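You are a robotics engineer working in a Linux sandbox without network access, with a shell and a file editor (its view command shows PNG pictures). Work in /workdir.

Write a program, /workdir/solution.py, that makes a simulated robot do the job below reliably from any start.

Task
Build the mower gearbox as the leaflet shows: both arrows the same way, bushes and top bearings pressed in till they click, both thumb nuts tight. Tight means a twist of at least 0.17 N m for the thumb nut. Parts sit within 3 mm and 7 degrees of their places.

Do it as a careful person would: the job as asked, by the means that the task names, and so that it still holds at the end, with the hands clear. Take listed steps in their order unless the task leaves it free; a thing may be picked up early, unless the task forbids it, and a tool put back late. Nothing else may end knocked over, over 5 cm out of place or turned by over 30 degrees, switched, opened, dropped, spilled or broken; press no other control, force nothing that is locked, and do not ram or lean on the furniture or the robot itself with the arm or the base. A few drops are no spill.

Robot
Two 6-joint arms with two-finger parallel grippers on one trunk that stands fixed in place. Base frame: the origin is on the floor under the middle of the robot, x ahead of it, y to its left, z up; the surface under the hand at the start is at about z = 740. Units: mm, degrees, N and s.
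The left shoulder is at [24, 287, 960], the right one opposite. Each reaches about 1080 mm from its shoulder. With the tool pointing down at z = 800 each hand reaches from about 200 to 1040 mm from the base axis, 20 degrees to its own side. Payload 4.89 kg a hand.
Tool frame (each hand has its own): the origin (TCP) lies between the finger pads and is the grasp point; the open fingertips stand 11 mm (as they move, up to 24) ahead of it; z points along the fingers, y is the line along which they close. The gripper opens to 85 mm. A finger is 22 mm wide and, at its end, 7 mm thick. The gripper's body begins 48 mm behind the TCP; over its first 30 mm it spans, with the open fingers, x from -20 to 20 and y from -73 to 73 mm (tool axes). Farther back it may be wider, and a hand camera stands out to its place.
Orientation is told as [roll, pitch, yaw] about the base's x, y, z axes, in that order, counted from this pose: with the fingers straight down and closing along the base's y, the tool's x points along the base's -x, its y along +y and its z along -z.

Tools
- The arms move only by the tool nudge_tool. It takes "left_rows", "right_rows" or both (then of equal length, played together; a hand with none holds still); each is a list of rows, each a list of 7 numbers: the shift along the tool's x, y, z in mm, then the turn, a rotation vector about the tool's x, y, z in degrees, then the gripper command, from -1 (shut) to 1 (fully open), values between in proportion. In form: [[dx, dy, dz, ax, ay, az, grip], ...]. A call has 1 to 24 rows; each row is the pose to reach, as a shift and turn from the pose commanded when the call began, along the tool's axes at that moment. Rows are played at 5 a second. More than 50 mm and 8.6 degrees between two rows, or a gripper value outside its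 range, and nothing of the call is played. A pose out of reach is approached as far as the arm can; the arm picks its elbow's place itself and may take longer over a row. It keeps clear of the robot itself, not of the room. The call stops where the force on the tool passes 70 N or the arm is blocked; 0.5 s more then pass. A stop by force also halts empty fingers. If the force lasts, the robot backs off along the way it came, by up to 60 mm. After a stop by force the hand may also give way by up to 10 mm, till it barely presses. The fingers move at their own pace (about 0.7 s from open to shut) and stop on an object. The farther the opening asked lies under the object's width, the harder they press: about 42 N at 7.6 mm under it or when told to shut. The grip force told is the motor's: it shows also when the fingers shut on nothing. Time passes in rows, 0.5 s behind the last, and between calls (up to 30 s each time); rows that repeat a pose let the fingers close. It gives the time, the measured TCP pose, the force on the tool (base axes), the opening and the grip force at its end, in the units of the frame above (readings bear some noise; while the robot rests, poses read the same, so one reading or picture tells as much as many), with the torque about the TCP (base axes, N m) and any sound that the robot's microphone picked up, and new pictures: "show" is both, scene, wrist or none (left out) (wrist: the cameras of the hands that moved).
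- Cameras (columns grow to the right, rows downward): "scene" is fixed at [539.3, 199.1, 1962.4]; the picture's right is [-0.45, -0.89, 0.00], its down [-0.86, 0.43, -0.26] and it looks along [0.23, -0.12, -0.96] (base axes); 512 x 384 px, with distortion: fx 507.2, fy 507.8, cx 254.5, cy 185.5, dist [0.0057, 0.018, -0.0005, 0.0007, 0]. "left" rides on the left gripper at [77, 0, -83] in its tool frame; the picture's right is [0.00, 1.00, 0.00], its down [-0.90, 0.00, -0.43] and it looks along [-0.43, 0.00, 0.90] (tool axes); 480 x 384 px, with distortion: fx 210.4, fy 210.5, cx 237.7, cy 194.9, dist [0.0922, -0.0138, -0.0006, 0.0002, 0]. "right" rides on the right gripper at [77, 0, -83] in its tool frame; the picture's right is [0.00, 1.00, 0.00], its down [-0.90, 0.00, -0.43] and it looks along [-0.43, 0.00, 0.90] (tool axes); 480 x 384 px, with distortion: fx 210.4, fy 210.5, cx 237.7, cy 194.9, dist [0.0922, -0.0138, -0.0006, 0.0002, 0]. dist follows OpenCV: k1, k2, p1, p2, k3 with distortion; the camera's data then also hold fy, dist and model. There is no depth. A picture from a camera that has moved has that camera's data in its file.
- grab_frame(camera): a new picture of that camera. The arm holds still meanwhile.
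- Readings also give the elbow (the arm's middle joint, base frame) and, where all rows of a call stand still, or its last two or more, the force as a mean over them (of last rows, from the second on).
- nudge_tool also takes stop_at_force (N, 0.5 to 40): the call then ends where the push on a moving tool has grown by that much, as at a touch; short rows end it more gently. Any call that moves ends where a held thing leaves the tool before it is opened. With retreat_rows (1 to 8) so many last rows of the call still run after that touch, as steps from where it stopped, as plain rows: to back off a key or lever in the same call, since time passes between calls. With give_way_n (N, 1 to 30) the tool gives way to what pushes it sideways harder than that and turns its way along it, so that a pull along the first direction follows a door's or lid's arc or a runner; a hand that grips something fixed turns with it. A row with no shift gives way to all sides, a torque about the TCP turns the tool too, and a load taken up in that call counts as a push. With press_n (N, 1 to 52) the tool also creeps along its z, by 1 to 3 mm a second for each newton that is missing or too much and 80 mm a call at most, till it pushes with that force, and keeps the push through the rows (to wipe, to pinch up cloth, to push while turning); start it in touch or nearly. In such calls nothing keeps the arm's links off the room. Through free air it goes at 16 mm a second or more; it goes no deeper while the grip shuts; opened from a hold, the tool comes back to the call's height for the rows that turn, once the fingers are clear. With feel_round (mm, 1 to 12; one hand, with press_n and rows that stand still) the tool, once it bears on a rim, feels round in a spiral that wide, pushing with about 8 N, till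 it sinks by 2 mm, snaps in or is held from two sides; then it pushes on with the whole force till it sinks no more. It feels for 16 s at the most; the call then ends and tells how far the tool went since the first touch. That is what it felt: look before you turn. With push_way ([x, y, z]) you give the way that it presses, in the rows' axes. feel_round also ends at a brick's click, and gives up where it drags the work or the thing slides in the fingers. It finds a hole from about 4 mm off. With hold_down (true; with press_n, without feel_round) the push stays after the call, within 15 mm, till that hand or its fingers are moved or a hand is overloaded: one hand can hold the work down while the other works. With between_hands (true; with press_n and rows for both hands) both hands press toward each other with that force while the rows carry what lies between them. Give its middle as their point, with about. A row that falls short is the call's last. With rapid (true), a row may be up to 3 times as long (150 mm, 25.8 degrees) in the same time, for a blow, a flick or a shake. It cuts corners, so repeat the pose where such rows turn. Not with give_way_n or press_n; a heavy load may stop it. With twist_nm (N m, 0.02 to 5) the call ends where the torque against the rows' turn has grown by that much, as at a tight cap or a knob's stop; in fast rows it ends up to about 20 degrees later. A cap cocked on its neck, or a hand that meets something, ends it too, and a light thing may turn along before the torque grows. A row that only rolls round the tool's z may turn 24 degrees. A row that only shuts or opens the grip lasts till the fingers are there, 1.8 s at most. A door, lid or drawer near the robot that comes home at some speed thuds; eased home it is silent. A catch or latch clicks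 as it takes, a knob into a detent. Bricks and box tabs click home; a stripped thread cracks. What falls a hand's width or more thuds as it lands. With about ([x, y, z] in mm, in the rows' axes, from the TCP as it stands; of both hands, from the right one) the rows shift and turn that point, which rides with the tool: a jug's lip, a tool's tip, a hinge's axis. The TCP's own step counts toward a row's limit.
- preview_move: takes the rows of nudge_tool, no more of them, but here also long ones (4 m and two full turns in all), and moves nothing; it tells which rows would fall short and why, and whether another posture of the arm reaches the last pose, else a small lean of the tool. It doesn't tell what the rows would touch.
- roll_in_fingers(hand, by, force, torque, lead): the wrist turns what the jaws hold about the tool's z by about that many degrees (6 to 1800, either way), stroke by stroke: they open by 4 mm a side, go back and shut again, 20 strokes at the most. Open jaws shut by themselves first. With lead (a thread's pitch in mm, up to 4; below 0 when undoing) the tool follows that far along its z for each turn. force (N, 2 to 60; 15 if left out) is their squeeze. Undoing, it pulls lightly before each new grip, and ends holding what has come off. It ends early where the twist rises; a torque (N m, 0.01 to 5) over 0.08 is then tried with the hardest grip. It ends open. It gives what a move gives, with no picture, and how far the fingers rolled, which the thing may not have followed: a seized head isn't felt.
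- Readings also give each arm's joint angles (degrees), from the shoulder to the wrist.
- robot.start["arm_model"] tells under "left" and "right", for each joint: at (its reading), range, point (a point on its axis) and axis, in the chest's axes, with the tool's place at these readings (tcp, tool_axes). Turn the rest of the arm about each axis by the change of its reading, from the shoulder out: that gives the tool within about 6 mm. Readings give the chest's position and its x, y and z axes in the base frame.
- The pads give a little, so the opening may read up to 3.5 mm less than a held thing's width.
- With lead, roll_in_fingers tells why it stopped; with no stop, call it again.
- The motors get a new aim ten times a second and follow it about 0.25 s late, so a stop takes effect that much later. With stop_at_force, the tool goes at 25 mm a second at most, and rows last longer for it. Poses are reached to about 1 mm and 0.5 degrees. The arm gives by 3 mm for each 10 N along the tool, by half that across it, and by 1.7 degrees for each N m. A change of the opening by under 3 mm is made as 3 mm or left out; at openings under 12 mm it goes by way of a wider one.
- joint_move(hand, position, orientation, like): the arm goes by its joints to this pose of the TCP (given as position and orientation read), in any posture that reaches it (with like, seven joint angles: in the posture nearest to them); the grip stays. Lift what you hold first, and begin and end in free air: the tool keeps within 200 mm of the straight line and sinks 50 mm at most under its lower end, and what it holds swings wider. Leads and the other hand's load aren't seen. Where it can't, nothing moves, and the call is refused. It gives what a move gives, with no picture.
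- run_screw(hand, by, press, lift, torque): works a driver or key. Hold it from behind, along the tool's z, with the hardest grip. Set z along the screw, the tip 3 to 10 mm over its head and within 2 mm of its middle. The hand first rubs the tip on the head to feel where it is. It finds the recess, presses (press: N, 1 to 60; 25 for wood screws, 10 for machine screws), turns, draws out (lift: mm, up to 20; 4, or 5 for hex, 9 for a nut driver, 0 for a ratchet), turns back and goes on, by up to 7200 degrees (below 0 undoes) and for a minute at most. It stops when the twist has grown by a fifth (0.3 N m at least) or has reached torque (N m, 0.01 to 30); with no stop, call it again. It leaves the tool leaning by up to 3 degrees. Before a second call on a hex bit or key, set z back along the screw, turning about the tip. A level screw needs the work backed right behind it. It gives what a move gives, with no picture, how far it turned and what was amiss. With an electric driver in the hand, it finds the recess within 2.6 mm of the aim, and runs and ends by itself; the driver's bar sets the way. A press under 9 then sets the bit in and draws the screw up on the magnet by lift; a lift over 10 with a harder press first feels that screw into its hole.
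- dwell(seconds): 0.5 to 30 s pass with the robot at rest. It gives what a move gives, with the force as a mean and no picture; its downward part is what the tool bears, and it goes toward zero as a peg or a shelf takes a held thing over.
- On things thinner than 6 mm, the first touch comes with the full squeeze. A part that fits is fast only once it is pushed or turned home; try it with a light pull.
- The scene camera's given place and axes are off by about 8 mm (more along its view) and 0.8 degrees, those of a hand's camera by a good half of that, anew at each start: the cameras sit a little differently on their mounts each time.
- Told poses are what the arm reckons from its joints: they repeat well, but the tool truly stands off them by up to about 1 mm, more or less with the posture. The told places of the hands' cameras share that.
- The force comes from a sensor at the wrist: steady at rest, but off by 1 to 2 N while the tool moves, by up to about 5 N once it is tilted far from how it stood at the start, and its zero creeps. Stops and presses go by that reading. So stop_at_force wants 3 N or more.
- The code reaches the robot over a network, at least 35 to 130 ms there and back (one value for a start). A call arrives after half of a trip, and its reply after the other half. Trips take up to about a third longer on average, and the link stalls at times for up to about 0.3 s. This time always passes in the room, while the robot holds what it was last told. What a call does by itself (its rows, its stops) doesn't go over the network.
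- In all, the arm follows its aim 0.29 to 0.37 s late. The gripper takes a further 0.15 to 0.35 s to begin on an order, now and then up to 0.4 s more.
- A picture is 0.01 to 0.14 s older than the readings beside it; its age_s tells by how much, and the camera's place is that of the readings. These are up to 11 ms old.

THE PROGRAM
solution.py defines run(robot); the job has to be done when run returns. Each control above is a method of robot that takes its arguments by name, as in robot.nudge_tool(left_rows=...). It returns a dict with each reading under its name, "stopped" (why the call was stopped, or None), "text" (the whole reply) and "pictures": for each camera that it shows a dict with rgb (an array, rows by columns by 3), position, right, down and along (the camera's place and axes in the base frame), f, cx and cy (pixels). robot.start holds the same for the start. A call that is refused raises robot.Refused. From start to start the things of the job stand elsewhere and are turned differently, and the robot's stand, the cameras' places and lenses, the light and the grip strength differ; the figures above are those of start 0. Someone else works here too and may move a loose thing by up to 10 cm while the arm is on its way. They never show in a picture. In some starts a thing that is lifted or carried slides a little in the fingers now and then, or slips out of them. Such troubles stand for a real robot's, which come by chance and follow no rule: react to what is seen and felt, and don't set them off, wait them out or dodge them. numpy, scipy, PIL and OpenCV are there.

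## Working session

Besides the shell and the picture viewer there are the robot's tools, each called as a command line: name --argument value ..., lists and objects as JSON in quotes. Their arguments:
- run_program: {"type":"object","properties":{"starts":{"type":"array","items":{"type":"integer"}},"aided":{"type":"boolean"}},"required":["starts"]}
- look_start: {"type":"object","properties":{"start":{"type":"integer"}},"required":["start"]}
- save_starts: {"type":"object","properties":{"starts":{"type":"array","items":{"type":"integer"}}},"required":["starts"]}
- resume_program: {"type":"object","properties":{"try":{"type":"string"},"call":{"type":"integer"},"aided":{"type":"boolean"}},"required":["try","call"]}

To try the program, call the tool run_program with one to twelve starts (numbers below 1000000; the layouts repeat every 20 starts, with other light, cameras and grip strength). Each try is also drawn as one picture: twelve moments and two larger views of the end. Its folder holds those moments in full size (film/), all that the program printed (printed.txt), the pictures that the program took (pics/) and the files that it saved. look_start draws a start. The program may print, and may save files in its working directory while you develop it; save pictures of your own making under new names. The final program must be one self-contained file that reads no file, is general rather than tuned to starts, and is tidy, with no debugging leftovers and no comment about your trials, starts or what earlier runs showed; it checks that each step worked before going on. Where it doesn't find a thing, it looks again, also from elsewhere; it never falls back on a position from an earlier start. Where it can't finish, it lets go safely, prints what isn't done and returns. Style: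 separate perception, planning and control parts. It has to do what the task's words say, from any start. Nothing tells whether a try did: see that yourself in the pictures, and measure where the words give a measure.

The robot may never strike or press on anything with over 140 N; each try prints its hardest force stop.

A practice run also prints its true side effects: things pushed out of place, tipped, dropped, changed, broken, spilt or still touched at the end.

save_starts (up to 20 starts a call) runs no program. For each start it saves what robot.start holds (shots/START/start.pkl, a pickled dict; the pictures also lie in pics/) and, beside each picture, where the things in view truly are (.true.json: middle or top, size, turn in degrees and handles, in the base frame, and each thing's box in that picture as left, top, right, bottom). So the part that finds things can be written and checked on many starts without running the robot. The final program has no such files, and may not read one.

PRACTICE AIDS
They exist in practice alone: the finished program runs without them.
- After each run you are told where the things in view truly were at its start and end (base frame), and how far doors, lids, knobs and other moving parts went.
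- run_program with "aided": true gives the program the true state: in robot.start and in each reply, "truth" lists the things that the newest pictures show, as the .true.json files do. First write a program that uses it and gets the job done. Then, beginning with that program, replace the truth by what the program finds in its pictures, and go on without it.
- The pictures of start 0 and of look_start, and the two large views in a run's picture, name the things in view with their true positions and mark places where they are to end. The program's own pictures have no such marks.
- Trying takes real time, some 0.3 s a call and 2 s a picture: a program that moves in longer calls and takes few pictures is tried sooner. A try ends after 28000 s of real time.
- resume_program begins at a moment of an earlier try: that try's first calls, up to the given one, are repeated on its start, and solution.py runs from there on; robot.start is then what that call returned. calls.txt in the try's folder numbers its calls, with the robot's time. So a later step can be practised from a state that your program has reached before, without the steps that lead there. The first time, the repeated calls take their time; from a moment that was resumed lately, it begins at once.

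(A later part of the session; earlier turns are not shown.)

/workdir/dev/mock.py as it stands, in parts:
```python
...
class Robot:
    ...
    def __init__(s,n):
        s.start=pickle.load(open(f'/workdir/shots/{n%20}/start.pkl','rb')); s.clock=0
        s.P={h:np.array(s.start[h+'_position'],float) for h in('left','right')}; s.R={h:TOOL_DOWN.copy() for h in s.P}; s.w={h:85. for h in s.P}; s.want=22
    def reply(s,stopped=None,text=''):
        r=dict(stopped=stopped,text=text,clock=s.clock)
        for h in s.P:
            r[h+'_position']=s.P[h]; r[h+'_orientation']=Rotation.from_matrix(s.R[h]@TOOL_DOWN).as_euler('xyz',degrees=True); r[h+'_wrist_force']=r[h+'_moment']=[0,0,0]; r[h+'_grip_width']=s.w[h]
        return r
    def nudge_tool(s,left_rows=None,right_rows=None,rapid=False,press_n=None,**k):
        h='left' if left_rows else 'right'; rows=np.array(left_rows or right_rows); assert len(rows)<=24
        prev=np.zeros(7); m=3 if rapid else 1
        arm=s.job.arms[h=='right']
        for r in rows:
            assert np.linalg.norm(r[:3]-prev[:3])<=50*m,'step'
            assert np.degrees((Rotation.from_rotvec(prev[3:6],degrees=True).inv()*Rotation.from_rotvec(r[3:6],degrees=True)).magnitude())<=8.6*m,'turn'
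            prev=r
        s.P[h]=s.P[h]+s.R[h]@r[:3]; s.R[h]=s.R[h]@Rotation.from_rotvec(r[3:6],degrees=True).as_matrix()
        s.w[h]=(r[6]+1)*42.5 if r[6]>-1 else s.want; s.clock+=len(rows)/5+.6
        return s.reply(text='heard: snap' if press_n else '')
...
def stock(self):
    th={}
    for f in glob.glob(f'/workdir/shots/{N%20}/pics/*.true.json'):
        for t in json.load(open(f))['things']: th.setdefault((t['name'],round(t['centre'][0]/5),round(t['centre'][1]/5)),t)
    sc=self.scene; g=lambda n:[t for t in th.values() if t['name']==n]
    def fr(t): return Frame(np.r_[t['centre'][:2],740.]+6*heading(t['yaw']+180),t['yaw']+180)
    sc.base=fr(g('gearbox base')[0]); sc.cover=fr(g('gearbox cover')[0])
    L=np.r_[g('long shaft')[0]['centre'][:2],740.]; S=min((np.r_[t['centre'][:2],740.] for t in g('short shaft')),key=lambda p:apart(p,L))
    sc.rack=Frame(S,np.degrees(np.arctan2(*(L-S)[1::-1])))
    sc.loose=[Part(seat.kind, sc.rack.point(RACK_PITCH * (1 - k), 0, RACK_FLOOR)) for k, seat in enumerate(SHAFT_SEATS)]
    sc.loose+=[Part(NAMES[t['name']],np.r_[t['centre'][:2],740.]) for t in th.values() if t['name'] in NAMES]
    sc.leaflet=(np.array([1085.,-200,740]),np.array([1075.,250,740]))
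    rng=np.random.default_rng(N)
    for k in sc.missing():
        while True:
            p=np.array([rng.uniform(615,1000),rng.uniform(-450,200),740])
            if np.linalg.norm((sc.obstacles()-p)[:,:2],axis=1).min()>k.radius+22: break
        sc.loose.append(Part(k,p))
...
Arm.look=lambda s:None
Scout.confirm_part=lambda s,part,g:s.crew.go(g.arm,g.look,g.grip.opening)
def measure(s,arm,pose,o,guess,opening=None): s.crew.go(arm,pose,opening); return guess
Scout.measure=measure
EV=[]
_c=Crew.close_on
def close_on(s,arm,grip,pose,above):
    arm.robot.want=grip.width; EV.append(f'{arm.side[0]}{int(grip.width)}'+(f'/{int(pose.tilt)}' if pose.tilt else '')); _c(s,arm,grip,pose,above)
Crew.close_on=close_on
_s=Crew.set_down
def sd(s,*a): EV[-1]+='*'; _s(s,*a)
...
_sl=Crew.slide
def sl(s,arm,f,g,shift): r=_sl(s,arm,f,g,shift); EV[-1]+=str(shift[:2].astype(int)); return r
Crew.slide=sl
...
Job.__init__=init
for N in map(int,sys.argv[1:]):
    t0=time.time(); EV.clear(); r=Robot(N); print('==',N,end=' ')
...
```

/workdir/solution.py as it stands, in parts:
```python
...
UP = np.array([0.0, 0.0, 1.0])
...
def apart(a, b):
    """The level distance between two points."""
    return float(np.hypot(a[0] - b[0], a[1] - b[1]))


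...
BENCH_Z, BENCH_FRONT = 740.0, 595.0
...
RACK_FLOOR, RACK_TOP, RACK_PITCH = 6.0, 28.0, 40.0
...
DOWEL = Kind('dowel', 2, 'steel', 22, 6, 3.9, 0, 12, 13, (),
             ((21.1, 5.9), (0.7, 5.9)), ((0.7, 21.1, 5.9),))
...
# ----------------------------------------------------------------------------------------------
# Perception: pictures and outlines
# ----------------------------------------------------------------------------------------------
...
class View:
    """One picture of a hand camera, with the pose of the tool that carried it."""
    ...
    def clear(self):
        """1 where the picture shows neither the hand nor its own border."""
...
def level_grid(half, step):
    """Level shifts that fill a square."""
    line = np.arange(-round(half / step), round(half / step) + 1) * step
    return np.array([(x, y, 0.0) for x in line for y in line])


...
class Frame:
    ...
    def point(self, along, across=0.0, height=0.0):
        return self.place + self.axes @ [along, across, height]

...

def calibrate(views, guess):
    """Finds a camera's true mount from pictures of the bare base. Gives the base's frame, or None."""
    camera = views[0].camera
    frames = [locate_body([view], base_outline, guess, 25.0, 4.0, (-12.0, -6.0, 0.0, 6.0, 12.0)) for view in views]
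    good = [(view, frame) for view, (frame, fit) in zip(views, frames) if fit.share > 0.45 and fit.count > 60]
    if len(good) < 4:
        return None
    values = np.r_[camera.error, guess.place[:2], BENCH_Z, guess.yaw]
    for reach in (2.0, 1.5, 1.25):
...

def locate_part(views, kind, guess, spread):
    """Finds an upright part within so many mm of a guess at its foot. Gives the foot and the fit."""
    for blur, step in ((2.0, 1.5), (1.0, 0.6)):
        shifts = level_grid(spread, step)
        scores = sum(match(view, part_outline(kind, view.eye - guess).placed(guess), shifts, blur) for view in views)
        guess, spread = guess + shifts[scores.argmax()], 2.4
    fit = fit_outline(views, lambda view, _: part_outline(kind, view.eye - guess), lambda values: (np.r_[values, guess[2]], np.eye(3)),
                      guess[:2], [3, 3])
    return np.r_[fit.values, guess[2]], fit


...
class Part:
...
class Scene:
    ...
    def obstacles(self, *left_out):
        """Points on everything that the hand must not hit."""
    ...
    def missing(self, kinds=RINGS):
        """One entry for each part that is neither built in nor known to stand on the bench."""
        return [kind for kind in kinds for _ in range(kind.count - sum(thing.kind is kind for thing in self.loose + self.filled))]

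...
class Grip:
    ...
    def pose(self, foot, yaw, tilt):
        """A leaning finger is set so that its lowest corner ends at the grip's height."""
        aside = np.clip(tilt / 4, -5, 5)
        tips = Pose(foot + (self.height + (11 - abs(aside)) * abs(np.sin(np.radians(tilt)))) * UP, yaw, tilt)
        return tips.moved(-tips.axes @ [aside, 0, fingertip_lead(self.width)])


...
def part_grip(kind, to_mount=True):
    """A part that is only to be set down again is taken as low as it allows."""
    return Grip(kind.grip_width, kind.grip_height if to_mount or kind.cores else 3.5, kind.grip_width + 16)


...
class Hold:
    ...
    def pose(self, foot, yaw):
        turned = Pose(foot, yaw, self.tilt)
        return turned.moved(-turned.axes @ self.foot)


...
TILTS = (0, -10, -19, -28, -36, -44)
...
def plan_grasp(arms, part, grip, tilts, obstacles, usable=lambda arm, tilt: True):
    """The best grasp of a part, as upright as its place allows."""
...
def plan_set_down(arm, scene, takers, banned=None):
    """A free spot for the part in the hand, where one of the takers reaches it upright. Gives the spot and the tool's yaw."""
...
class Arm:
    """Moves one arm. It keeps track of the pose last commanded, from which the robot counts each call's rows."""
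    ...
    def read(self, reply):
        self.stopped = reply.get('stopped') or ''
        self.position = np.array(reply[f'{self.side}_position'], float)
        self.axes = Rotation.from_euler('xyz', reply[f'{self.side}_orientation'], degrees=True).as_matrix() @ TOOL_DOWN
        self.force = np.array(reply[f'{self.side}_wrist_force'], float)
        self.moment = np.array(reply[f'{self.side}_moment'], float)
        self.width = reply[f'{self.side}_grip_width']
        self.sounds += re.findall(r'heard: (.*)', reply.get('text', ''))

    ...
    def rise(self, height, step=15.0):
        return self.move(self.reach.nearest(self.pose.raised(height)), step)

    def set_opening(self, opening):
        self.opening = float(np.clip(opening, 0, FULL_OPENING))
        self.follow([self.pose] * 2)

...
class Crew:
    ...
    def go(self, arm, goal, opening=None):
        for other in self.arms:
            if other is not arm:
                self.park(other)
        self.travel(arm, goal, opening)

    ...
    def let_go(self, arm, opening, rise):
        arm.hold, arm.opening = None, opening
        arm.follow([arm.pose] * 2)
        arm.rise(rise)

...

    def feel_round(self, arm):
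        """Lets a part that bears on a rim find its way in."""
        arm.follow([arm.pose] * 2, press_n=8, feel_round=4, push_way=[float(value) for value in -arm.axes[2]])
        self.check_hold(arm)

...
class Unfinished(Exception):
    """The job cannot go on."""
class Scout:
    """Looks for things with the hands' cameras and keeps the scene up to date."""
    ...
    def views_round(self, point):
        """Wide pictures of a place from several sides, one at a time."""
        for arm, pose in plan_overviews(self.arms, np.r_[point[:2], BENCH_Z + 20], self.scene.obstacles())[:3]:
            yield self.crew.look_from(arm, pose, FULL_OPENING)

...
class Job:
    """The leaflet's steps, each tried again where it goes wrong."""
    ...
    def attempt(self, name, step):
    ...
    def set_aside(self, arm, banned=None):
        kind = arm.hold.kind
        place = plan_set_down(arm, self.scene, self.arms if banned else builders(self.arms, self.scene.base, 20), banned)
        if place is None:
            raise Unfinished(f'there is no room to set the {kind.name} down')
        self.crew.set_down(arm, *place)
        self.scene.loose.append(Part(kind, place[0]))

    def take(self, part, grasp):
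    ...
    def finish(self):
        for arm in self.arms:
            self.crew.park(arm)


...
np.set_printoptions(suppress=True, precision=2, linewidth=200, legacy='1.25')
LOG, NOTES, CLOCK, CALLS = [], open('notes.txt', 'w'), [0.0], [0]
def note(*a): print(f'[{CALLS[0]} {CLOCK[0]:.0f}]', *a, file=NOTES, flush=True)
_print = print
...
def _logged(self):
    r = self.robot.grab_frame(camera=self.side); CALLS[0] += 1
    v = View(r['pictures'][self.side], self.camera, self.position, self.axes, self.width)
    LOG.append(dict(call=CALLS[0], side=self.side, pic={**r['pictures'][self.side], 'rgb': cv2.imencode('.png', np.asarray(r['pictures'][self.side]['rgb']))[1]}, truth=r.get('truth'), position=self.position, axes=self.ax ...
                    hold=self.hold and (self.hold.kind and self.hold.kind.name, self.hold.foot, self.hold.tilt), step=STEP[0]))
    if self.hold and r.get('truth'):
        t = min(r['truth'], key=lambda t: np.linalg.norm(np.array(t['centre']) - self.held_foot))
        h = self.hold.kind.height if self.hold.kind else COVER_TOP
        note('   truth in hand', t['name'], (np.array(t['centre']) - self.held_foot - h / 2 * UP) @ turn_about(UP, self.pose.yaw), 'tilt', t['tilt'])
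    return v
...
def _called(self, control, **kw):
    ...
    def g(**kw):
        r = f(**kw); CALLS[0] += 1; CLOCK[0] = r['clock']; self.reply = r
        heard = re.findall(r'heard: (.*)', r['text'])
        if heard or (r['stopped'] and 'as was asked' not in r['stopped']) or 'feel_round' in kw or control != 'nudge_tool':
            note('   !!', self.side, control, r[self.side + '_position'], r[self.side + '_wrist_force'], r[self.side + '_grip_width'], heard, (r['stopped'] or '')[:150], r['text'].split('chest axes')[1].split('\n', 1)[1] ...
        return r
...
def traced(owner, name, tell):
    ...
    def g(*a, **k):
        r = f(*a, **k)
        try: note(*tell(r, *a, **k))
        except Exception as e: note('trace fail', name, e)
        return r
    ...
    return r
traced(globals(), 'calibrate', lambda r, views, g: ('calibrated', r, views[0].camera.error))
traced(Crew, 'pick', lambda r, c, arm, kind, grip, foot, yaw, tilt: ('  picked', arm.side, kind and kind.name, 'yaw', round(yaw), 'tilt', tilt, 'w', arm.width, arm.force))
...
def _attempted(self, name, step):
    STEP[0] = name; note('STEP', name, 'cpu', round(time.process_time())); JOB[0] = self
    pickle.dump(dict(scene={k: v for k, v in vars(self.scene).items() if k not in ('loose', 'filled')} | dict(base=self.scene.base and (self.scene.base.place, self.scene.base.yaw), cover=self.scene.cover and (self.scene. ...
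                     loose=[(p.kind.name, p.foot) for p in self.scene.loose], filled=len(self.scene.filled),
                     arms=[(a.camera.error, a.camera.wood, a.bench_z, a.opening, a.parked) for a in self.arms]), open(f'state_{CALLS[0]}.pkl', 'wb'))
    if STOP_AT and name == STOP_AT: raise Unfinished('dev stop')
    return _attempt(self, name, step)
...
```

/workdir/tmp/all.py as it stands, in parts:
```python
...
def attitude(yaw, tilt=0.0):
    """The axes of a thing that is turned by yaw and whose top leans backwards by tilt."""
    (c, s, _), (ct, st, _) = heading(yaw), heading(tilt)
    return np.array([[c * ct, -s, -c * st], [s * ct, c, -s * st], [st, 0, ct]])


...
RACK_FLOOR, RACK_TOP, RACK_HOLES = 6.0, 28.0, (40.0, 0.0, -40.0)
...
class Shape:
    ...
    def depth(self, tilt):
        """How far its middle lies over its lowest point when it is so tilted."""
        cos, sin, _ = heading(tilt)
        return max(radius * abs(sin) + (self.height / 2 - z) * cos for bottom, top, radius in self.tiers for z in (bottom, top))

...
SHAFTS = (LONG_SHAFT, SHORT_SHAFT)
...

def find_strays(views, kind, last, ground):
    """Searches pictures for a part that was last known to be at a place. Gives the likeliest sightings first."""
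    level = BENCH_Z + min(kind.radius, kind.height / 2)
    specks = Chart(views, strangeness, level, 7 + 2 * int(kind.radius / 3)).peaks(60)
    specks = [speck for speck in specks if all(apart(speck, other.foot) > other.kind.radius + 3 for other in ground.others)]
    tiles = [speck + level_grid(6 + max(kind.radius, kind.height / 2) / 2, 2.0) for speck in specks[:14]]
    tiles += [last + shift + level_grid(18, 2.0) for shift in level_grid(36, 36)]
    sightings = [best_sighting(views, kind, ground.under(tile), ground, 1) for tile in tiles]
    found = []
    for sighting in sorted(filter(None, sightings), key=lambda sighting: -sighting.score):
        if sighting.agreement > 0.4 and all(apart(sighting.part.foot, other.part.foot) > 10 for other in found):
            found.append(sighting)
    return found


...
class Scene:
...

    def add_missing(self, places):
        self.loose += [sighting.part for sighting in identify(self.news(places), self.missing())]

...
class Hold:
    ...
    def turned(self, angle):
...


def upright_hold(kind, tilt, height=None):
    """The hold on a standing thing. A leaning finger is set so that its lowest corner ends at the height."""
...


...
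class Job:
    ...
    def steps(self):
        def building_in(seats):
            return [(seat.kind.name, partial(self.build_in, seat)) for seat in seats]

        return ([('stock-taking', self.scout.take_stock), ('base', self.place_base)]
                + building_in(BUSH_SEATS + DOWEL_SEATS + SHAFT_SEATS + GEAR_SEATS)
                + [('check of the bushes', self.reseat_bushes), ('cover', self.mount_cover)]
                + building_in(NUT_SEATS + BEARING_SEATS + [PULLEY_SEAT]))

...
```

View /workdir/tmp/a.png

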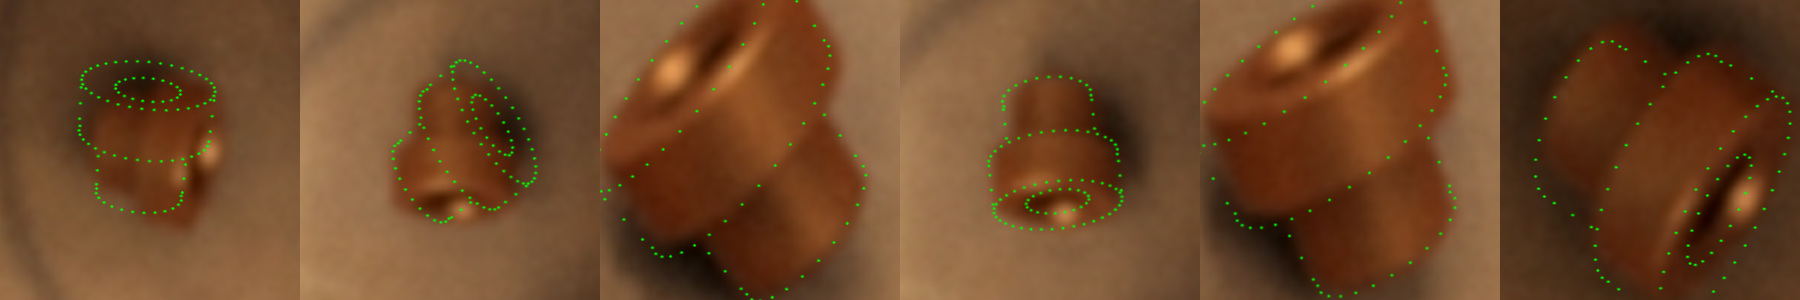

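```bash
cd /workdir; cat > dev/log.py <<'EOF'


import pickle, time, traceback
np.set_printoptions(suppress=True, precision=2, linewidth=200, legacy='1.25')
LOG, NOTES, CLOCK, CALLS, TAG, TRUTH = [], open('notes.txt', 'w'), [0.0], [0], [None], [None]
def note(*a): print(f'[{CALLS[0]} {CLOCK[0]:.0f}]', *a, file=NOTES, flush=True)
_print = print
def print(*a, **k):
    _print(*a, **k)
    if 'file' not in k: note('PRINT', *a)
def show(p): return p and f'{p.kind.name} {p.foot.round(1)} yaw {p.yaw:.0f} tilt {p.tilt:.0f}'
def _logged(self):
    r = self.robot.grab_frame(camera=self.side); CALLS[0] += 1; TRUTH[0] = r.get('truth')
    v = View(r['pictures'][self.side], self.camera, self.position, self.axes, self.width)
    LOG.append(dict(call=CALLS[0], side=self.side, pic={**r['pictures'][self.side], 'rgb': cv2.imencode('.png', np.asarray(r['pictures'][self.side]['rgb']))[1]}, truth=r.get('truth'), position=self.position, axes=self.axes, width=self.width, error=self.camera.error, wood=self.camera.wood,
                    hold=self.hold and (self.hold.kind.name, self.hold.middle, self.hold.tilt), step=STEP[0], tag=TAG[0]))
    if self.hold and r.get('truth'):
        t = [t for t in r['truth'] if self.hold.kind.name in t['name']]
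        if t:
            t = min(t, key=lambda t: np.linalg.norm(np.array(t['centre']) - self.held_foot))
            off = (np.array(t['centre']) - self.held_foot - self.hold.kind.height / 2 * UP) @ attitude(self.pose.yaw)
            if np.linalg.norm(off) < 20: note('   truth in hand', t['name'], off, 'tilt', t['tilt'], 'SLID' * bool(np.linalg.norm(off) > 2.2 or t['tilt'] > 2))
    return v
Arm.look = _logged
STEP = ['']
_call = Arm.call
def _called(self, control, **kw):
    f = getattr(self.robot, control)
    class R:
        Refused = self.robot.Refused
    def g(**kw):
        r = f(**kw); CALLS[0] += 1; CLOCK[0] = r['clock']; self.reply = r
        heard = re.findall(r'heard: (.*)', r['text'])
        if heard or (r['stopped'] and 'as was asked' not in r['stopped']) or 'feel_round' in kw or control != 'nudge_tool':
            note('   !!', self.side, control, r[self.side + '_position'], r[self.side + '_wrist_force'], r[self.side + '_grip_width'], heard, (r['stopped'] or '').replace('; the commanded pose is now the measured one', '')[:130], re.findall(r'fingers rolled.*', r['text']))
        return r
    real, self.robot = self.robot, R
    setattr(R, control, g)
    try: _call(self, control, **kw)
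    finally: self.robot = real
Arm.call = _called
def traced(owner, name, tell):
    f = owner[name] if isinstance(owner, dict) else getattr(owner, name)
    def g(*a, **k):
        r = f(*a, **k)
        try: note(*tell(r, *a, **k))
        except Exception as e: note('trace fail', name, e)
        return r
    if isinstance(owner, dict): owner[name] = g
    else: setattr(owner, name, g)
def truth_near(kind, p):
    t = [t for t in TRUTH[0] or [] if kind.name in t['name']]
    t = t and min(t, key=lambda t: apart(t['centre'], p))
    return t and (t['centre'], t['tilt'])
traced(globals(), 'locate_part', lambda r, v, kind, guess, *a: ('  locate', kind.name, r, 'moved', r is not None and r - guess))
traced(globals(), 'find_strays', lambda r, v, kind, last, g: ('  strays', kind.name, len(v), 'last', last, [(show(s.part), round(s.agreement, 2), round(s.score, 1)) for s in r[:3]]))
traced(globals(), 'examine', lambda r, v, guess, g: ('  examined', len(v), show(r), 'truth', truth_near(guess.kind, guess.foot)))
_lb = locate_body
def locate_body(views, o, guess, spread=4.0, swing=2.0, heights=(0.0,)):
    r = _lb(views, o, guess, spread, swing, heights)
    if len(heights) == 1 and STEP[0] != 'stock-taking': note('  body', r[0].place, round(r[0].yaw, 2), 'moved', r[0].place - guess.place, round(r[0].yaw - guess.yaw, 2), round(r[1].share, 2), r[1].count)
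    return r
traced(globals(), 'calibrate', lambda r, views, g: ('calibrated', r, views[0].camera.error))
traced(Crew, 'pick', lambda r, c, arm, hold, foot, yaw: ('  picked', arm.side, hold.kind.name, 'yaw', round(yaw), 'tilt', hold.tilt, 'lean', round(hold.lean), 'w', arm.width, arm.force, 'tips', round(arm.hold.tips, 1)))
traced(Crew, 'lower', lambda r, c, arm, place, yaw, end, *a: ('  lowered', round(r, 1), 'end', round(end, 1), 'yaw', round(yaw), 'F', arm.force, 'w', arm.width))
traced(Crew, 'bear_on', lambda r, c, arm, *a: ('  bears', round(r, 2), 'F', arm.force, 'w', arm.width))
traced(Crew, 'press', lambda r, c, arm, *a: ('  pressed', r, round(arm.tips_z - BENCH_Z, 2), 'F', arm.force, 'w', arm.width))
traced(Crew, 'slide', lambda r, c, frame, grasp, shift: ('  slid', grasp.arm.side, shift, 'along', grasp.along, 'tilt', grasp.hold.tilt, r))
traced(Crew, 'set_down', lambda r, c, arm, spot, yaw: ('  set down', spot, round(yaw), round(arm.pose.tilt)))
traced(Scout, 'add_missing', lambda r, s, views: ('  noted', len(views), 'missing', [k.name for k in s.scene.missing()], 'cover', s.scene.cover, 'rack', s.scene.rack, 'leaflet', s.scene.leaflet, [(p.kind.name, p.foot[:2].round().tolist()) for p in s.scene.loose]))
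def save_state(self, name=None):
    sc = self.scene; fr = lambda f: f and (f.place, f.yaw)
    state = dict(scene=dict(base=fr(sc.base), cover=fr(sc.cover), rack=fr(sc.rack), leaflet=sc.leaflet, covered=sc.covered),
                 loose=[(p.kind.name, p.foot, p.yaw, p.tilt) for p in sc.loose], filled=len(sc.filled), step=STEP[0], call=CALLS[0],
                 arms=[(a.camera.error, a.camera.wood, a.opening, a.parked) for a in self.arms])
    STATES.append(state)
STATES = []
_attempt = Job.attempt
def _attempted(self, name, step):
    STEP[0] = name; note('STEP', name, 'cpu', round(time.process_time())); JOB[0] = self
    save_state(self)
    if STOP_AT and name == STOP_AT: raise Unfinished('dev stop')
    return _attempt(self, name, step)
Job.attempt = _attempted
_sp = Scout.search_part
def _searched(self, part):
    save_state(JOB[0]); STATES[-1]['search'] = (part.kind.name, part.foot, self.scene.loose.index(part))
    return _sp(self, part)
Scout.search_part = _searched
JOB = [None]
STOP_AT = None
MAIN = [run]
def run(robot):
    try: MAIN[0](robot)
    except Exception: print(traceback.format_exc()[-900:])
    finally:
        print('clock', CLOCK[0], 'cpu', round(time.process_time()))
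        pickle.dump(LOG, open('log.pkl', 'wb')); pickle.dump(STATES, open('states.pkl', 'wb'))
EOF
cat > dev/drop.py <<'EOF'

def gather(robot):
    job = Job(robot); scene, crew, scout = job.scene, job.crew, job.scout
    job.attempt('stock-taking', scout.take_stock)
    rng = np.random.default_rng(int(abs(robot.start['left_position'][0]) * 10 + abs(scene.base.place[1])))
    parts = list(scene.loose); rng.shuffle(parts)
    for n, part in enumerate(parts):
        kind = part.kind; STEP[0] = f'drop {kind.name}'; TAG[0] = None
        try:
            mode = rng.choice(['up', 'tilt', 'tilt'])
            holds = [upright_hold(kind, t) for t in ((30, 20, 0, -19, -28) if mode == 'tilt' else TILTS)]
            grasp = plan_grasp(job.arms, part, holds, scene.obstacles(part))
            if not grasp: continue
            job.take(part, grasp); arm = grasp.arm
            if mode == 'tilt':
                arm.hold = arm.hold.turned(arm.hold.tilt + rng.uniform(35, 52) if arm.hold.tilt >= 0 else arm.hold.tilt - 36)
            place = plan_set_down(arm, scene, job.arms)
            if not place: arm.hold = grasp.hold; job.set_aside(arm); continue
            spot, yaw = place
            h = rng.uniform(34, 150) if mode == 'up' else rng.uniform(25, 70)
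            if rng.random() < 0.12 and arm.reach.holds(arm.hold.pose(scene.base.point(0, 0, 120), yaw)):
                spot, h = scene.base.point(rng.uniform(-60, 60), rng.uniform(-15, 15)), 110
            crew.go(arm, arm.hold.pose(spot + h * UP, yaw)); lean = arm.hold.lean
            arm.hold = None; arm.set_opening(60); arm.rise(10); robot.dwell(seconds=2); CALLS[0] += 1
            stray = Part(kind, spot.copy()); scene.loose.append(stray)
            save_state(job); STATES[-1]['search'] = (kind.name, spot, len(scene.loose) - 1)
            TAG[0] = (n, kind.name, 'wide'); first = len(LOG)
            scout.views_round(spot + 20 * UP)
            ts = [t for e in LOG[first:] for t in e['truth'] or [] if kind.name in t['name'] and all(apart(t['centre'], p.foot) > 7 for p in scene.loose if p is not stray and p.kind is kind)]
            if not ts:
                note('DROP', kind.name, mode, round(lean), round(h), 'not seen'); scene.loose.remove(stray); continue
            t = min(ts[::-1], key=lambda t: apart(t['centre'], spot))
            note('DROP', kind.name, mode, 'lean', round(lean), 'h', round(h), 'went', round(apart(t['centre'], spot)), t)
            stray.foot, stray.tilt = np.r_[t['centre'][:2], max(740, t['centre'][2] - kind.depth(t['tilt']))], t['tilt']
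            STATES[-1]['truth'] = t; STATES[-1]['n'] = n
            TAG[0] = (n, kind.name, 'close')
            if t['centre'][2] > 700: scout.views_round(np.array(t['centre']), close=True)
            if kind in SHAFTS and t['tilt'] > 20: scene.felt += [stray.foot + d + 12 * UP for d in level_grid(40, 20)]; stray.tilt = 0; scene.loose.remove(stray); scene.loose.append(Part(DOWEL, stray.foot))
        except (Setback, Unfinished) as e:
            note('trouble', e)
            scene.doubted.clear()
            for arm in job.arms:
                if arm.hold: crew.let_go(arm, 60, 20)
    job.finish()
MAIN[0] = gather
EOF
cat > dev/b.sh <<'EOF'
#!/bin/bash
# b.sh [dev file or ''] [python line] : solution = src + dev/log.py + file + line
cd /workdir; cat src/*.py dev/log.py $1 > solution.py; echo "$2" >> solution.py; python3 -m py_compile solution.py
EOF
python3 - <<'EOF'
s=open('/workdir/dev/mock.py').read()
s=s.replace("sc.rack.point(RACK_PITCH * (1 - k), 0, RACK_FLOOR)","sc.rack.point(RACK_HOLES[k], 0, RACK_FLOOR)")
s=s.replace("g.look,g.grip.opening)","g.look,g.hold.opening)")
s=s.replace("def measure(s,arm,pose,o,guess,opening=None): s.crew.go(arm,pose,opening); return guess","def measure(s,body,arm,pose,opening=None): s.crew.go(arm,pose,opening); s.measured_by=arm; return getattr(s.scene,body.name)")
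s=s.replace('''def close_on(s,arm,grip,pose,above):
    arm.robot.want=grip.width; EV.append(f'{arm.side[0]}{int(grip.width)}'+(f'/{int(pose.tilt)}' if pose.tilt else '')); _c(s,arm,grip,pose,above)''','''def close_on(s,arm,hold,foot,yaw):
    arm.robot.want=hold.width; EV.append(f'{arm.side[0]}{int(hold.width)}'+(f'/{int(hold.tilt)}' if hold.tilt else '')); _c(s,arm,hold,foot,yaw)''')
s=s.replace("def sl(s,arm,f,g,shift): r=_sl(s,arm,f,g,shift)","def sl(s,f,g,shift): r=_sl(s,f,g,shift)")
s=s.replace("for N in map(int,sys.argv[1:]):","for N in map(int,sys.argv[1:]) if __name__=='__main__' and 'NOMAIN' not in globals() else []:")
open('/workdir/dev/mock.py','w').write(s)
EOF
(python3 dev/mock.py 0 1 2 3 4 5 6 7 8 9 > tmp/o1 2>&1 &  python3 dev/mock.py 10 11 12 13 14 15 16 17 18 19 > tmp/o2 2>&1; wait); cat tmp/o1 tmp/o2
```

```text
== 0 The gearbox is built.
   l22/-10* l23* r80[-140   80] r22 r22 l22 l12 l12/-10 l10 l10 l10 l18 l22 l22 l22 r42 r23 l23 l24 r24 r24 r22 clock 945 cpu 9
== 1 The gearbox is built.
   l80[-40  50] l22 l22 l22/-10 l12 r12/-28* l12 l10/-19 l10/-28 l10/-36 l18 l22 l22 l22 r42 r23 r23 r24 r24 r24 r22 clock 913 cpu 11
== 2 The gearbox is built.
   r12* r23* r24* r80[-180  -50] l22 l22 l22 l12 l12 l10 l10 l10 l18 l22 l22/-28* l22 l22 r42 r23 r23 r24 r24 r24 r22 clock 969 cpu 12
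== 3 The gearbox is built.
   r22* r12* r22* r24* l80[-70  20] l22 l22 l22/-19 l12 l12 l10 l10/-10 l10/-10 l18 l22 l22 l22 r42 r23 r23 r24 r24 r24 r22 clock 950 cpu 14
== 4 The gearbox is built.
   l22* r80[-140  -70] r22 l22 l22/-10 l12 l12 l10 l10 l10 l18 l22 l22 l22 r42 r23/-19* r23 r23/-10* r23 r24 r24 r24 r22 clock 947 cpu 10
== 5 The gearbox is built.
   l80[-70  10] l22 l22 l22 r12 r12 l10 l10 l10/-10 l18/-28* l18 l22/-10 l22 l22/-19 r42 r23 r23 r24 r24 l24 r22 clock 926 cpu 10
== 6 The gearbox is built.
   l80[-60  80] l22 l22 r22/-19 l12 r12/-19* r12 l10/-10 l10/-10 l10/-10 l18 l22 l22 l22 r42 r23 r23 r24 r24 l24/-10 l22 clock 927 cpu 9
== 7 The gearbox is built.
   l80[-20   0] l22 l22 l22/-10 l12 l12 l10 l10 l10 l18 l22 l22 l22 r42/-16 r23 l23 r24 r24 r24 r22 clock 893 cpu 9
== 8 The gearbox is built.
   l24* l24* l80[-50 -30] l22 l22 l22/-28* l22 l12 l12 l10 l10 l10 l18/-10 l22 l22 l22 r42 r23 r23 r24 r24 r24 r22 clock 941 cpu 13
== 9 The gearbox is built.
   r22 l22/-19 l22/-10 r12 r12/-10 r10/-10 r10/-10 r10/-10 r18 l22/-10 r22 r22 r42/-8 r23 r23 r24 r24 r24/-19 r22 clock 904 cpu 10
== 10 The gearbox is built.
   r12* r22* l80[-80 -40] l22 l22 l22 l12 r12/-10 l10 l10 l10 l18 l22/-10 l22 l22 l42/-32[-80  50] l42 r23 r23 r24 r24 r24 r22 clock 953 cpu 13
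== 11 The gearbox is built.
   l22 l22 r22/-10 r12 l12 l10 l10 l10 l18 l22 l22 l22 r42 r23 r23/-28* r23 r24 r24 r24/-10 r22 clock 891 cpu 7
== 12 The gearbox is built.
   l22* l23* l80/-8[-150   90] l22 l22 l22 l12 l12 l10 l10 l10/-10 l18 l22 l22 l22 r42 r23 l23 l24 r24 l24/-10 r22 clock 935 cpu 8
== 13 The gearbox is built.
   l22* l80[-30  30] l22 l22 l22/-28* l22 l12 r12/-28* r12 l10 l10 l10 l18 l22 l22 l22 r42 r23 l23/-10* l23 l24 l24 r24 r22 clock 973 cpu 11
== 14 The gearbox is built.
   r22* r24* l80[-100  -30] l22 l22 l22/-28* l22 l12 l12 l10 l10 l10 l18 l22 l22 l22 r42 r23 r23 r24 r24 r24/-10 r22 clock 946 cpu 10
== 15 The gearbox is built.
   l22* l22* r80[-80  60] l22 l22 l22/-10 l12 r12/-10 l10 l10 l10/-10 l18 l22 l22 l22 r42 r23 r23 r24 l24 r24/-19 r22 clock 947 cpu 10
== 16 The gearbox is built.
   l22* l22* r80[-120   90] l22 l22 l22 l12 l12/-10 l10 l10 l10/-10 l18 l22 l22 l22 r42 r23 r23/-10* r23 r24 r24 r24/-28* r24 r22 clock 958 cpu 9
== 17 The gearbox is built.
   r23* r24* l80[-10 -30] l22 r22 r22/-10 r12 l12 l10 l10 l10 l18 l22/-28* l22 l22 l22 r42 r23 r23 r24 r24 r24 r22 clock 949 cpu 12
== 18 The gearbox is built.
   l18* l24* l24* l80[-50 -50] l22 l22 l22/-19 l12 l12/-10 l10 l10 l10 l18 l22 l22 l22/-19 r42/-8 r23 r23/-19* r23 r24 r24 r24 r22 clock 958 cpu 14
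== 19 The gearbox is built.
   r80[-120   10] l22 l22 l22 l12 l12 l10 l10 l10 l18 l22 l22 l22 r42/-16 r23 r23/-10* r23 r24 r24 r24 r22 clock 913 cpu 9
```

```bash
cd /workdir; dev/b.sh dev/drop.py; (for i in $(seq 1 60); do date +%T; free -m | sed -n 2p; ps -eo rss,pcpu,comm --sort=-rss | head -8 | tr '\n' ';'; echo; sleep 30; done > tmp/top.log 2>&1 &) 
```

```text
(no output)
```

run_program --starts '[1,3,8,9,11,15]' --aided true

```text
start 1: the program ran to its end; ended at 801 s after 448 calls; force stops 0; side effects: none; picture: runs/022_start1/film.png
truly, at the start (base frame, mm): gearbox base middle [816.0, -38.0, 783.0], turned -87.0 degrees; long shaft middle [1012.0, 208.0, 793.0], turned -68.0 degrees; short shaft middle [1027.0, 171.0, 783.0], turned -68.0 degrees; short shaft middle [1042.0, 134.0, 783.0], turned -68.0 degrees; gear spacer middle [911.0, 318.0, 746.0], turned -6.0 degrees; large gear middle [688.0, 194.0, 752.0], turned -9.0 degrees; double gear middle [778.0, 267.0, 756.0], turned -11.0 degrees; small gear middle [816.0, 193.0, 750.0], turned 176.0 degrees; gearbox cover middle [812.0, -407.0, 768.0], turned 66.0 degrees; hollow dowel middle [998.0, -23.0, 751.0], turned -93.0 degrees; hollow dowel middle [706.0, -75.0, 751.0], turned 30.0 degrees; belt pulley middle [852.0, -239.0, 751.0], turned -13.0 degrees; bronze bush middle [846.0, 257.0, 749.0], turned -21.0 degrees; bronze bush middle [899.0, 49.0, 749.0], turned -100.0 degrees; bronze bush middle [698.0, 26.0, 749.0], turned 49.0 degrees; top bearing middle [703.0, -114.0, 748.0], turned 18.0 degrees
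truly, at the end (base frame, mm): gearbox base middle [816.0, -38.0, 783.0], turned -87.0 degrees; long shaft middle [886.0, 422.0, 745.0], turned -179.0 degrees; short shaft middle [1027.0, 171.0, 783.0], turned -68.0 degrees; short shaft middle [861.0, 342.0, 777.0], turned -51.0 degrees; gear spacer middle [933.0, 321.0, 746.0], turned -172.0 degrees; large gear middle [755.0, 388.0, 752.0], turned 63.0 degrees; double gear middle [777.0, 272.0, 756.0], turned -14.0 degrees; small gear middle [814.0, 180.0, 750.0], turned 173.0 degrees; gearbox cover middle [812.0, -407.0, 768.0], turned 66.0 degrees; hollow dowel middle [868.0, 113.0, 746.0], turned -88.0 degrees; hollow dowel middle [739.0, -204.0, 746.0], turned 77.0 degrees; belt pulley middle [865.0, -234.0, 751.0], turned -11.0 degrees; bronze bush middle [764.0, 180.0, 749.0], turned -132.0 degrees; bronze bush middle [839.0, 515.0, 749.0], turned -15.0 degrees; bronze bush middle [705.0, 522.0, 749.0], turned -22.0 degrees; top bearing middle [690.0, -278.0, 748.0], turned -57.0 degrees
clock 800.9 cpu 43

start 3: the program ran to its end; ended at 790 s after 458 calls; force stops 0; side effects: none; picture: runs/022_start3/film.png
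truly, at the start (base frame, mm): gearbox base middle [844.0, -40.0, 783.0], turned -95.0 degrees; long shaft middle [941.0, 252.0, 793.0], turned -95.0 degrees; short shaft middle [938.0, 212.0, 783.0], turned -95.0 degrees; short shaft middle [934.0, 172.0, 783.0], turned -95.0 degrees; gear spacer middle [895.0, 331.0, 746.0], turned 146.0 degrees; large gear middle [687.0, 43.0, 752.0], turned -5.0 degrees; double gear middle [747.0, 241.0, 756.0], turned -25.0 degrees; small gear middle [843.0, 311.0, 750.0], turned 65.0 degrees; gearbox cover middle [927.0, -311.0, 768.0], turned -90.0 degrees; hollow dowel middle [750.0, 41.0, 751.0], turned -47.0 degrees; hollow dowel middle [873.0, 236.0, 751.0], turned 37.0 degrees; belt pulley middle [715.0, -130.0, 751.0], turned 5.0 degrees; bronze bush middle [817.0, 179.0, 749.0], turned 97.0 degrees; bronze bush middle [941.0, 19.0, 749.0], turned 13.0 degrees; bronze bush middle [668.0, -62.0, 749.0], turned 175.0 degrees; top bearing middle [725.0, -362.0, 748.0], turned -62.0 degrees
truly, at the end (base frame, mm): gearbox base middle [844.0, -40.0, 783.0], turned -95.0 degrees; long shaft middle [840.0, 325.0, 745.0], turned -27.0 degrees; short shaft middle [772.0, 185.0, 745.0], turned -21.0 degrees; short shaft middle [891.0, 386.0, 745.0], turned -28.0 degrees; gear spacer middle [886.0, 258.0, 746.0], turned -59.0 degrees; large gear middle [721.0, 392.0, 752.0], turned -106.0 degrees; double gear middle [847.0, -44.0, 774.0], turned -35.0 degrees; small gear middle [819.0, 462.0, 750.0], turned 54.0 degrees; gearbox cover middle [927.0, -311.0, 768.0], turned -90.0 degrees; hollow dowel middle [723.0, 45.0, 746.0], turned 17.0 degrees; hollow dowel middle [869.0, 418.0, 746.0], turned -27.0 degrees; belt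 pulley middle [704.0, 517.0, 751.0], turned 1.0 degrees; bronze bush middle [828.0, 238.0, 749.0], turned -81.0 degrees; bronze bush middle [717.0, -45.0, 749.0], turned 69.0 degrees; bronze bush middle [742.0, 96.0, 749.0], turned -67.0 degrees; top bearing middle [728.0, -366.0, 748.0], turned -65.0 degrees
clock 790.5 cpu 43

start 8: the program ran to its end; ended at 845 s after 473 calls; force stops 0; side effects: none; picture: runs/022_start8/film.png
truly, at the start (base frame, mm): gearbox base middle [822.0, 45.0, 783.0], turned -87.0 degrees; long shaft middle [886.0, 313.0, 793.0], turned -111.0 degrees; short shaft middle [872.0, 275.0, 783.0], turned -111.0 degrees; short shaft middle [857.0, 238.0, 783.0], turned -111.0 degrees; gear spacer middle [982.0, 274.0, 746.0], turned 105.0 degrees; large gear middle [927.0, 438.0, 752.0], turned 180.0 degrees; double gear middle [664.0, 446.0, 756.0], turned 87.0 degrees; small gear middle [710.0, 339.0, 750.0], turned -174.0 degrees; gearbox cover middle [940.0, -306.0, 768.0], turned -68.0 degrees; hollow dowel middle [683.0, 287.0, 751.0], turned 48.0 degrees; hollow dowel middle [801.0, 210.0, 751.0], turned -11.0 degrees; belt pulley middle [647.0, -140.0, 751.0], turned -31.0 degrees; bronze bush middle [715.0, 171.0, 749.0], turned 176.0 degrees; bronze bush middle [966.0, -8.0, 749.0], turned -173.0 degrees; bronze bush middle [651.0, 226.0, 749.0], turned -121.0 degrees; top bearing middle [728.0, 4.0, 748.0], turned -150.0 degrees
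truly, at the end (base frame, mm): gearbox base middle [822.0, 45.0, 783.0], turned -87.0 degrees; long shaft middle [826.0, 401.0, 745.0], turned -23.0 degrees; short shaft middle [752.0, 282.0, 745.0], turned 167.0 degrees; short shaft middle [827.0, -247.0, 745.0], turned -17.0 degrees; gear spacer middle [788.0, -386.0, 746.0], turned 178.0 degrees; large gear middle [879.0, 540.0, 752.0], turned 84.0 degrees; double gear middle [669.0, 450.0, 756.0], turned 87.0 degrees; small gear middle [704.0, 340.0, 750.0], turned 178.0 degrees; gearbox cover middle [940.0, -306.0, 768.0], turned -68.0 degrees; hollow dowel middle [743.0, -243.0, 746.0], turned -5.0 degrees; hollow dowel middle [774.0, 444.0, 746.0], turned -119.0 degrees; belt pulley middle [708.0, -171.0, 751.0], turned -120.0 degrees; bronze bush middle [742.0, 523.0, 749.0], turned -172.0 degrees; bronze bush middle [818.0, 2.0, 767.0], turned -170.0 degrees; bronze bush middle [657.0, 222.0, 749.0], turned -121.0 degrees; top bearing middle [730.0, 5.0, 748.0], turned -161.0 degrees
clock 845.0 cpu 45

start 9: the program ran to its end; ended at 787 s after 454 calls; force stops 0; side effects: none; picture: runs/022_start9/film.png
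truly, at the start (base frame, mm): gearbox base middle [819.0, -157.0, 783.0], turned -176.0 degrees; long shaft middle [824.0, 90.0, 793.0], turned -71.0 degrees; short shaft middle [837.0, 53.0, 783.0], turned -71.0 degrees; short shaft middle [850.0, 15.0, 783.0], turned -71.0 degrees; gear spacer middle [740.0, 33.0, 746.0], turned -143.0 degrees; large gear middle [936.0, 138.0, 752.0], turned -86.0 degrees; double gear middle [636.0, 257.0, 756.0], turned -78.0 degrees; small gear middle [726.0, 150.0, 750.0], turned -110.0 degrees; gearbox cover middle [967.0, -412.0, 768.0], turned -78.0 degrees; hollow dowel middle [729.0, -247.0, 751.0], turned 97.0 degrees; hollow dowel middle [891.0, -42.0, 751.0], turned 167.0 degrees; belt pulley middle [689.0, -333.0, 751.0], turned -68.0 degrees; bronze bush middle [703.0, -42.0, 749.0], turned -90.0 degrees; bronze bush middle [835.0, 169.0, 749.0], turned 41.0 degrees; bronze bush middle [711.0, 348.0, 749.0], turned -84.0 degrees; top bearing middle [982.0, -65.0, 748.0], turned -145.0 degrees
truly, at the end (base frame, mm): gearbox base middle [819.0, -157.0, 783.0], turned -176.0 degrees; long shaft middle [789.0, 242.0, 745.0], turned -37.0 degrees; short shaft middle [731.0, 66.0, 745.0], turned 6.0 degrees; short shaft middle [842.0, 260.0, 745.0], turned 165.0 degrees; gear spacer middle [875.0, -153.0, 764.0], turned 44.0 degrees; large gear middle [900.0, 198.0, 752.0], turned -79.0 degrees; double gear middle [795.0, -176.0, 774.0], turned -76.0 degrees; small gear middle [745.0, 131.0, 750.0], turned -109.0 degrees; gearbox cover middle [967.0, -412.0, 768.0], turned -78.0 degrees; hollow dowel middle [753.0, -284.0, 746.0], turned -84.0 degrees; hollow dowel middle [809.0, -343.0, 746.0], turned 146.0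 degrees; belt pulley middle [693.0, -330.0, 751.0], turned -80.0 degrees; bronze bush middle [703.0, -42.0, 749.0], turned -90.0 degrees; bronze bush middle [861.0, 181.0, 753.0], turned -143.0 degrees; bronze bush middle [722.0, 343.0, 749.0], turned -117.0 degrees; top bearing middle [901.0, -11.0, 748.0], turned 38.0 degrees
clock 787.2 cpu 42

start 11: the program ran to its end; ended at 734 s after 420 calls; force stops 0; side effects: none; picture: runs/022_start11/film.png
truly, at the start (base frame, mm): gearbox base middle [718.0, 4.0, 783.0], turned 173.0 degrees; long shaft middle [852.0, 286.0, 793.0], turned -130.0 degrees; short shaft middle [826.0, 255.0, 783.0], turned -130.0 degrees; short shaft middle [800.0, 225.0, 783.0], turned -130.0 degrees; gear spacer middle [805.0, 384.0, 746.0], turned 41.0 degrees; large gear middle [750.0, 125.0, 752.0], turned 31.0 degrees; double gear middle [854.0, 130.0, 756.0], turned 168.0 degrees; small gear middle [698.0, 277.0, 750.0], turned 143.0 degrees; gearbox cover middle [909.0, -395.0, 768.0], turned 110.0 degrees; hollow dowel middle [950.0, 273.0, 751.0], turned 53.0 degrees; hollow dowel middle [770.0, -104.0, 751.0], turned -180.0 degrees; belt pulley middle [661.0, -504.0, 751.0], turned 7.0 degrees; bronze bush middle [678.0, 117.0, 749.0], turned -25.0 degrees; bronze bush middle [911.0, -34.0, 749.0], turned -103.0 degrees; bronze bush middle [811.0, 444.0, 749.0], turned -151.0 degrees; top bearing middle [673.0, -335.0, 748.0], turned 45.0 degrees
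truly, at the end (base frame, mm): gearbox base middle [718.0, 4.0, 783.0], turned 173.0 degrees; long shaft middle [827.0, 464.0, 745.0], turned -177.0 degrees; short shaft middle [747.0, 401.0, 745.0], turned 159.0 degrees; short shaft middle [699.0, 95.0, 745.0], turned -86.0 degrees; gear spacer middle [808.0, 375.0, 749.0], turned 22.0 degrees; large gear middle [750.0, 126.0, 752.0], turned 26.0 degrees; double gear middle [891.0, 96.0, 756.0], turned 169.0 degrees; small gear middle [717.0, 280.0, 750.0], turned 153.0 degrees; gearbox cover middle [909.0, -395.0, 768.0], turned 110.0 degrees; hollow dowel middle [899.0, 415.0, 746.0], turned 161.0 degrees; hollow dowel middle [673.0, -182.0, 746.0], turned 83.0 degrees; belt pulley middle [709.0, -501.0, 751.0], turned 13.0 degrees; bronze bush middle [670.0, 110.0, 749.0], turned -23.0 degrees; bronze bush middle [899.0, -84.0, 750.0], turned -119.0 degrees; bronze bush middle [777.0, 8.0, 767.0], turned -139.0 degrees; top bearing middle [738.0, -238.0, 751.0], turned -37.0 degrees
clock 734.4 cpu 43

start 15: the program ran to its end; ended at 769 s after 442 calls; force stops 0; side effects: none; picture: runs/022_start15/film.png
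truly, at the start (base frame, mm): gearbox base middle [839.0, -74.0, 783.0], turned -83.0 degrees; long shaft middle [905.0, 203.0, 793.0], turned -81.0 degrees; short shaft middle [911.0, 163.0, 783.0], turned -81.0 degrees; short shaft middle [918.0, 124.0, 783.0], turned -81.0 degrees; gear spacer middle [804.0, 219.0, 746.0], turned 48.0 degrees; large gear middle [706.0, -51.0, 752.0], turned -173.0 degrees; double gear middle [652.0, 216.0, 756.0], turned -6.0 degrees; small gear middle [730.0, 43.0, 750.0], turned -78.0 degrees; gearbox cover middle [864.0, -372.0, 768.0], turned -83.0 degrees; hollow dowel middle [952.0, -199.0, 751.0], turned 179.0 degrees; hollow dowel middle [950.0, 273.0, 751.0], turned 63.0 degrees; belt pulley middle [749.0, -352.0, 751.0], turned 76.0 degrees; bronze bush middle [762.0, 372.0, 749.0], turned 124.0 degrees; bronze bush middle [939.0, 55.0, 749.0], turned 160.0 degrees; bronze bush middle [666.0, 349.0, 749.0], turned -48.0 degrees; top bearing middle [1002.0, -162.0, 748.0], turned 17.0 degrees
truly, at the end (base frame, mm): gearbox base middle [839.0, -74.0, 783.0], turned -83.0 degrees; long shaft middle [792.0, 487.0, 745.0], turned -15.0 degrees; short shaft middle [771.0, 265.0, 745.0], turned 146.0 degrees; short shaft middle [782.0, 70.0, 745.0], turned -16.0 degrees; gear spacer middle [737.0, 423.0, 749.0], turned -1.0 degrees; large gear middle [859.0, 402.0, 752.0], turned -177.0 degrees; double gear middle [765.0, 156.0, 756.0], turned -99.0 degrees; small gear middle [731.0, 72.0, 750.0], turned -65.0 degrees; gearbox cover middle [864.0, -372.0, 768.0], turned -83.0 degrees; hollow dowel middle [729.0, -81.0, 746.0], turned 68.0 degrees; hollow dowel middle [875.0, 310.0, 746.0], turned -52.0 degrees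; belt pulley middle [720.0, -389.0, 751.0], turned 43.0 degrees; bronze bush middle [798.0, 372.0, 749.0], turned -40.0 degrees; bronze bush middle [675.0, -197.0, 749.0], turned -47.0 degrees; bronze bush middle [669.0, 355.0, 749.0], turned -46.0 degrees; top bearing middle [762.0, -263.0, 748.0], turned 9.0 degrees
clock 769.1 cpu 44
```

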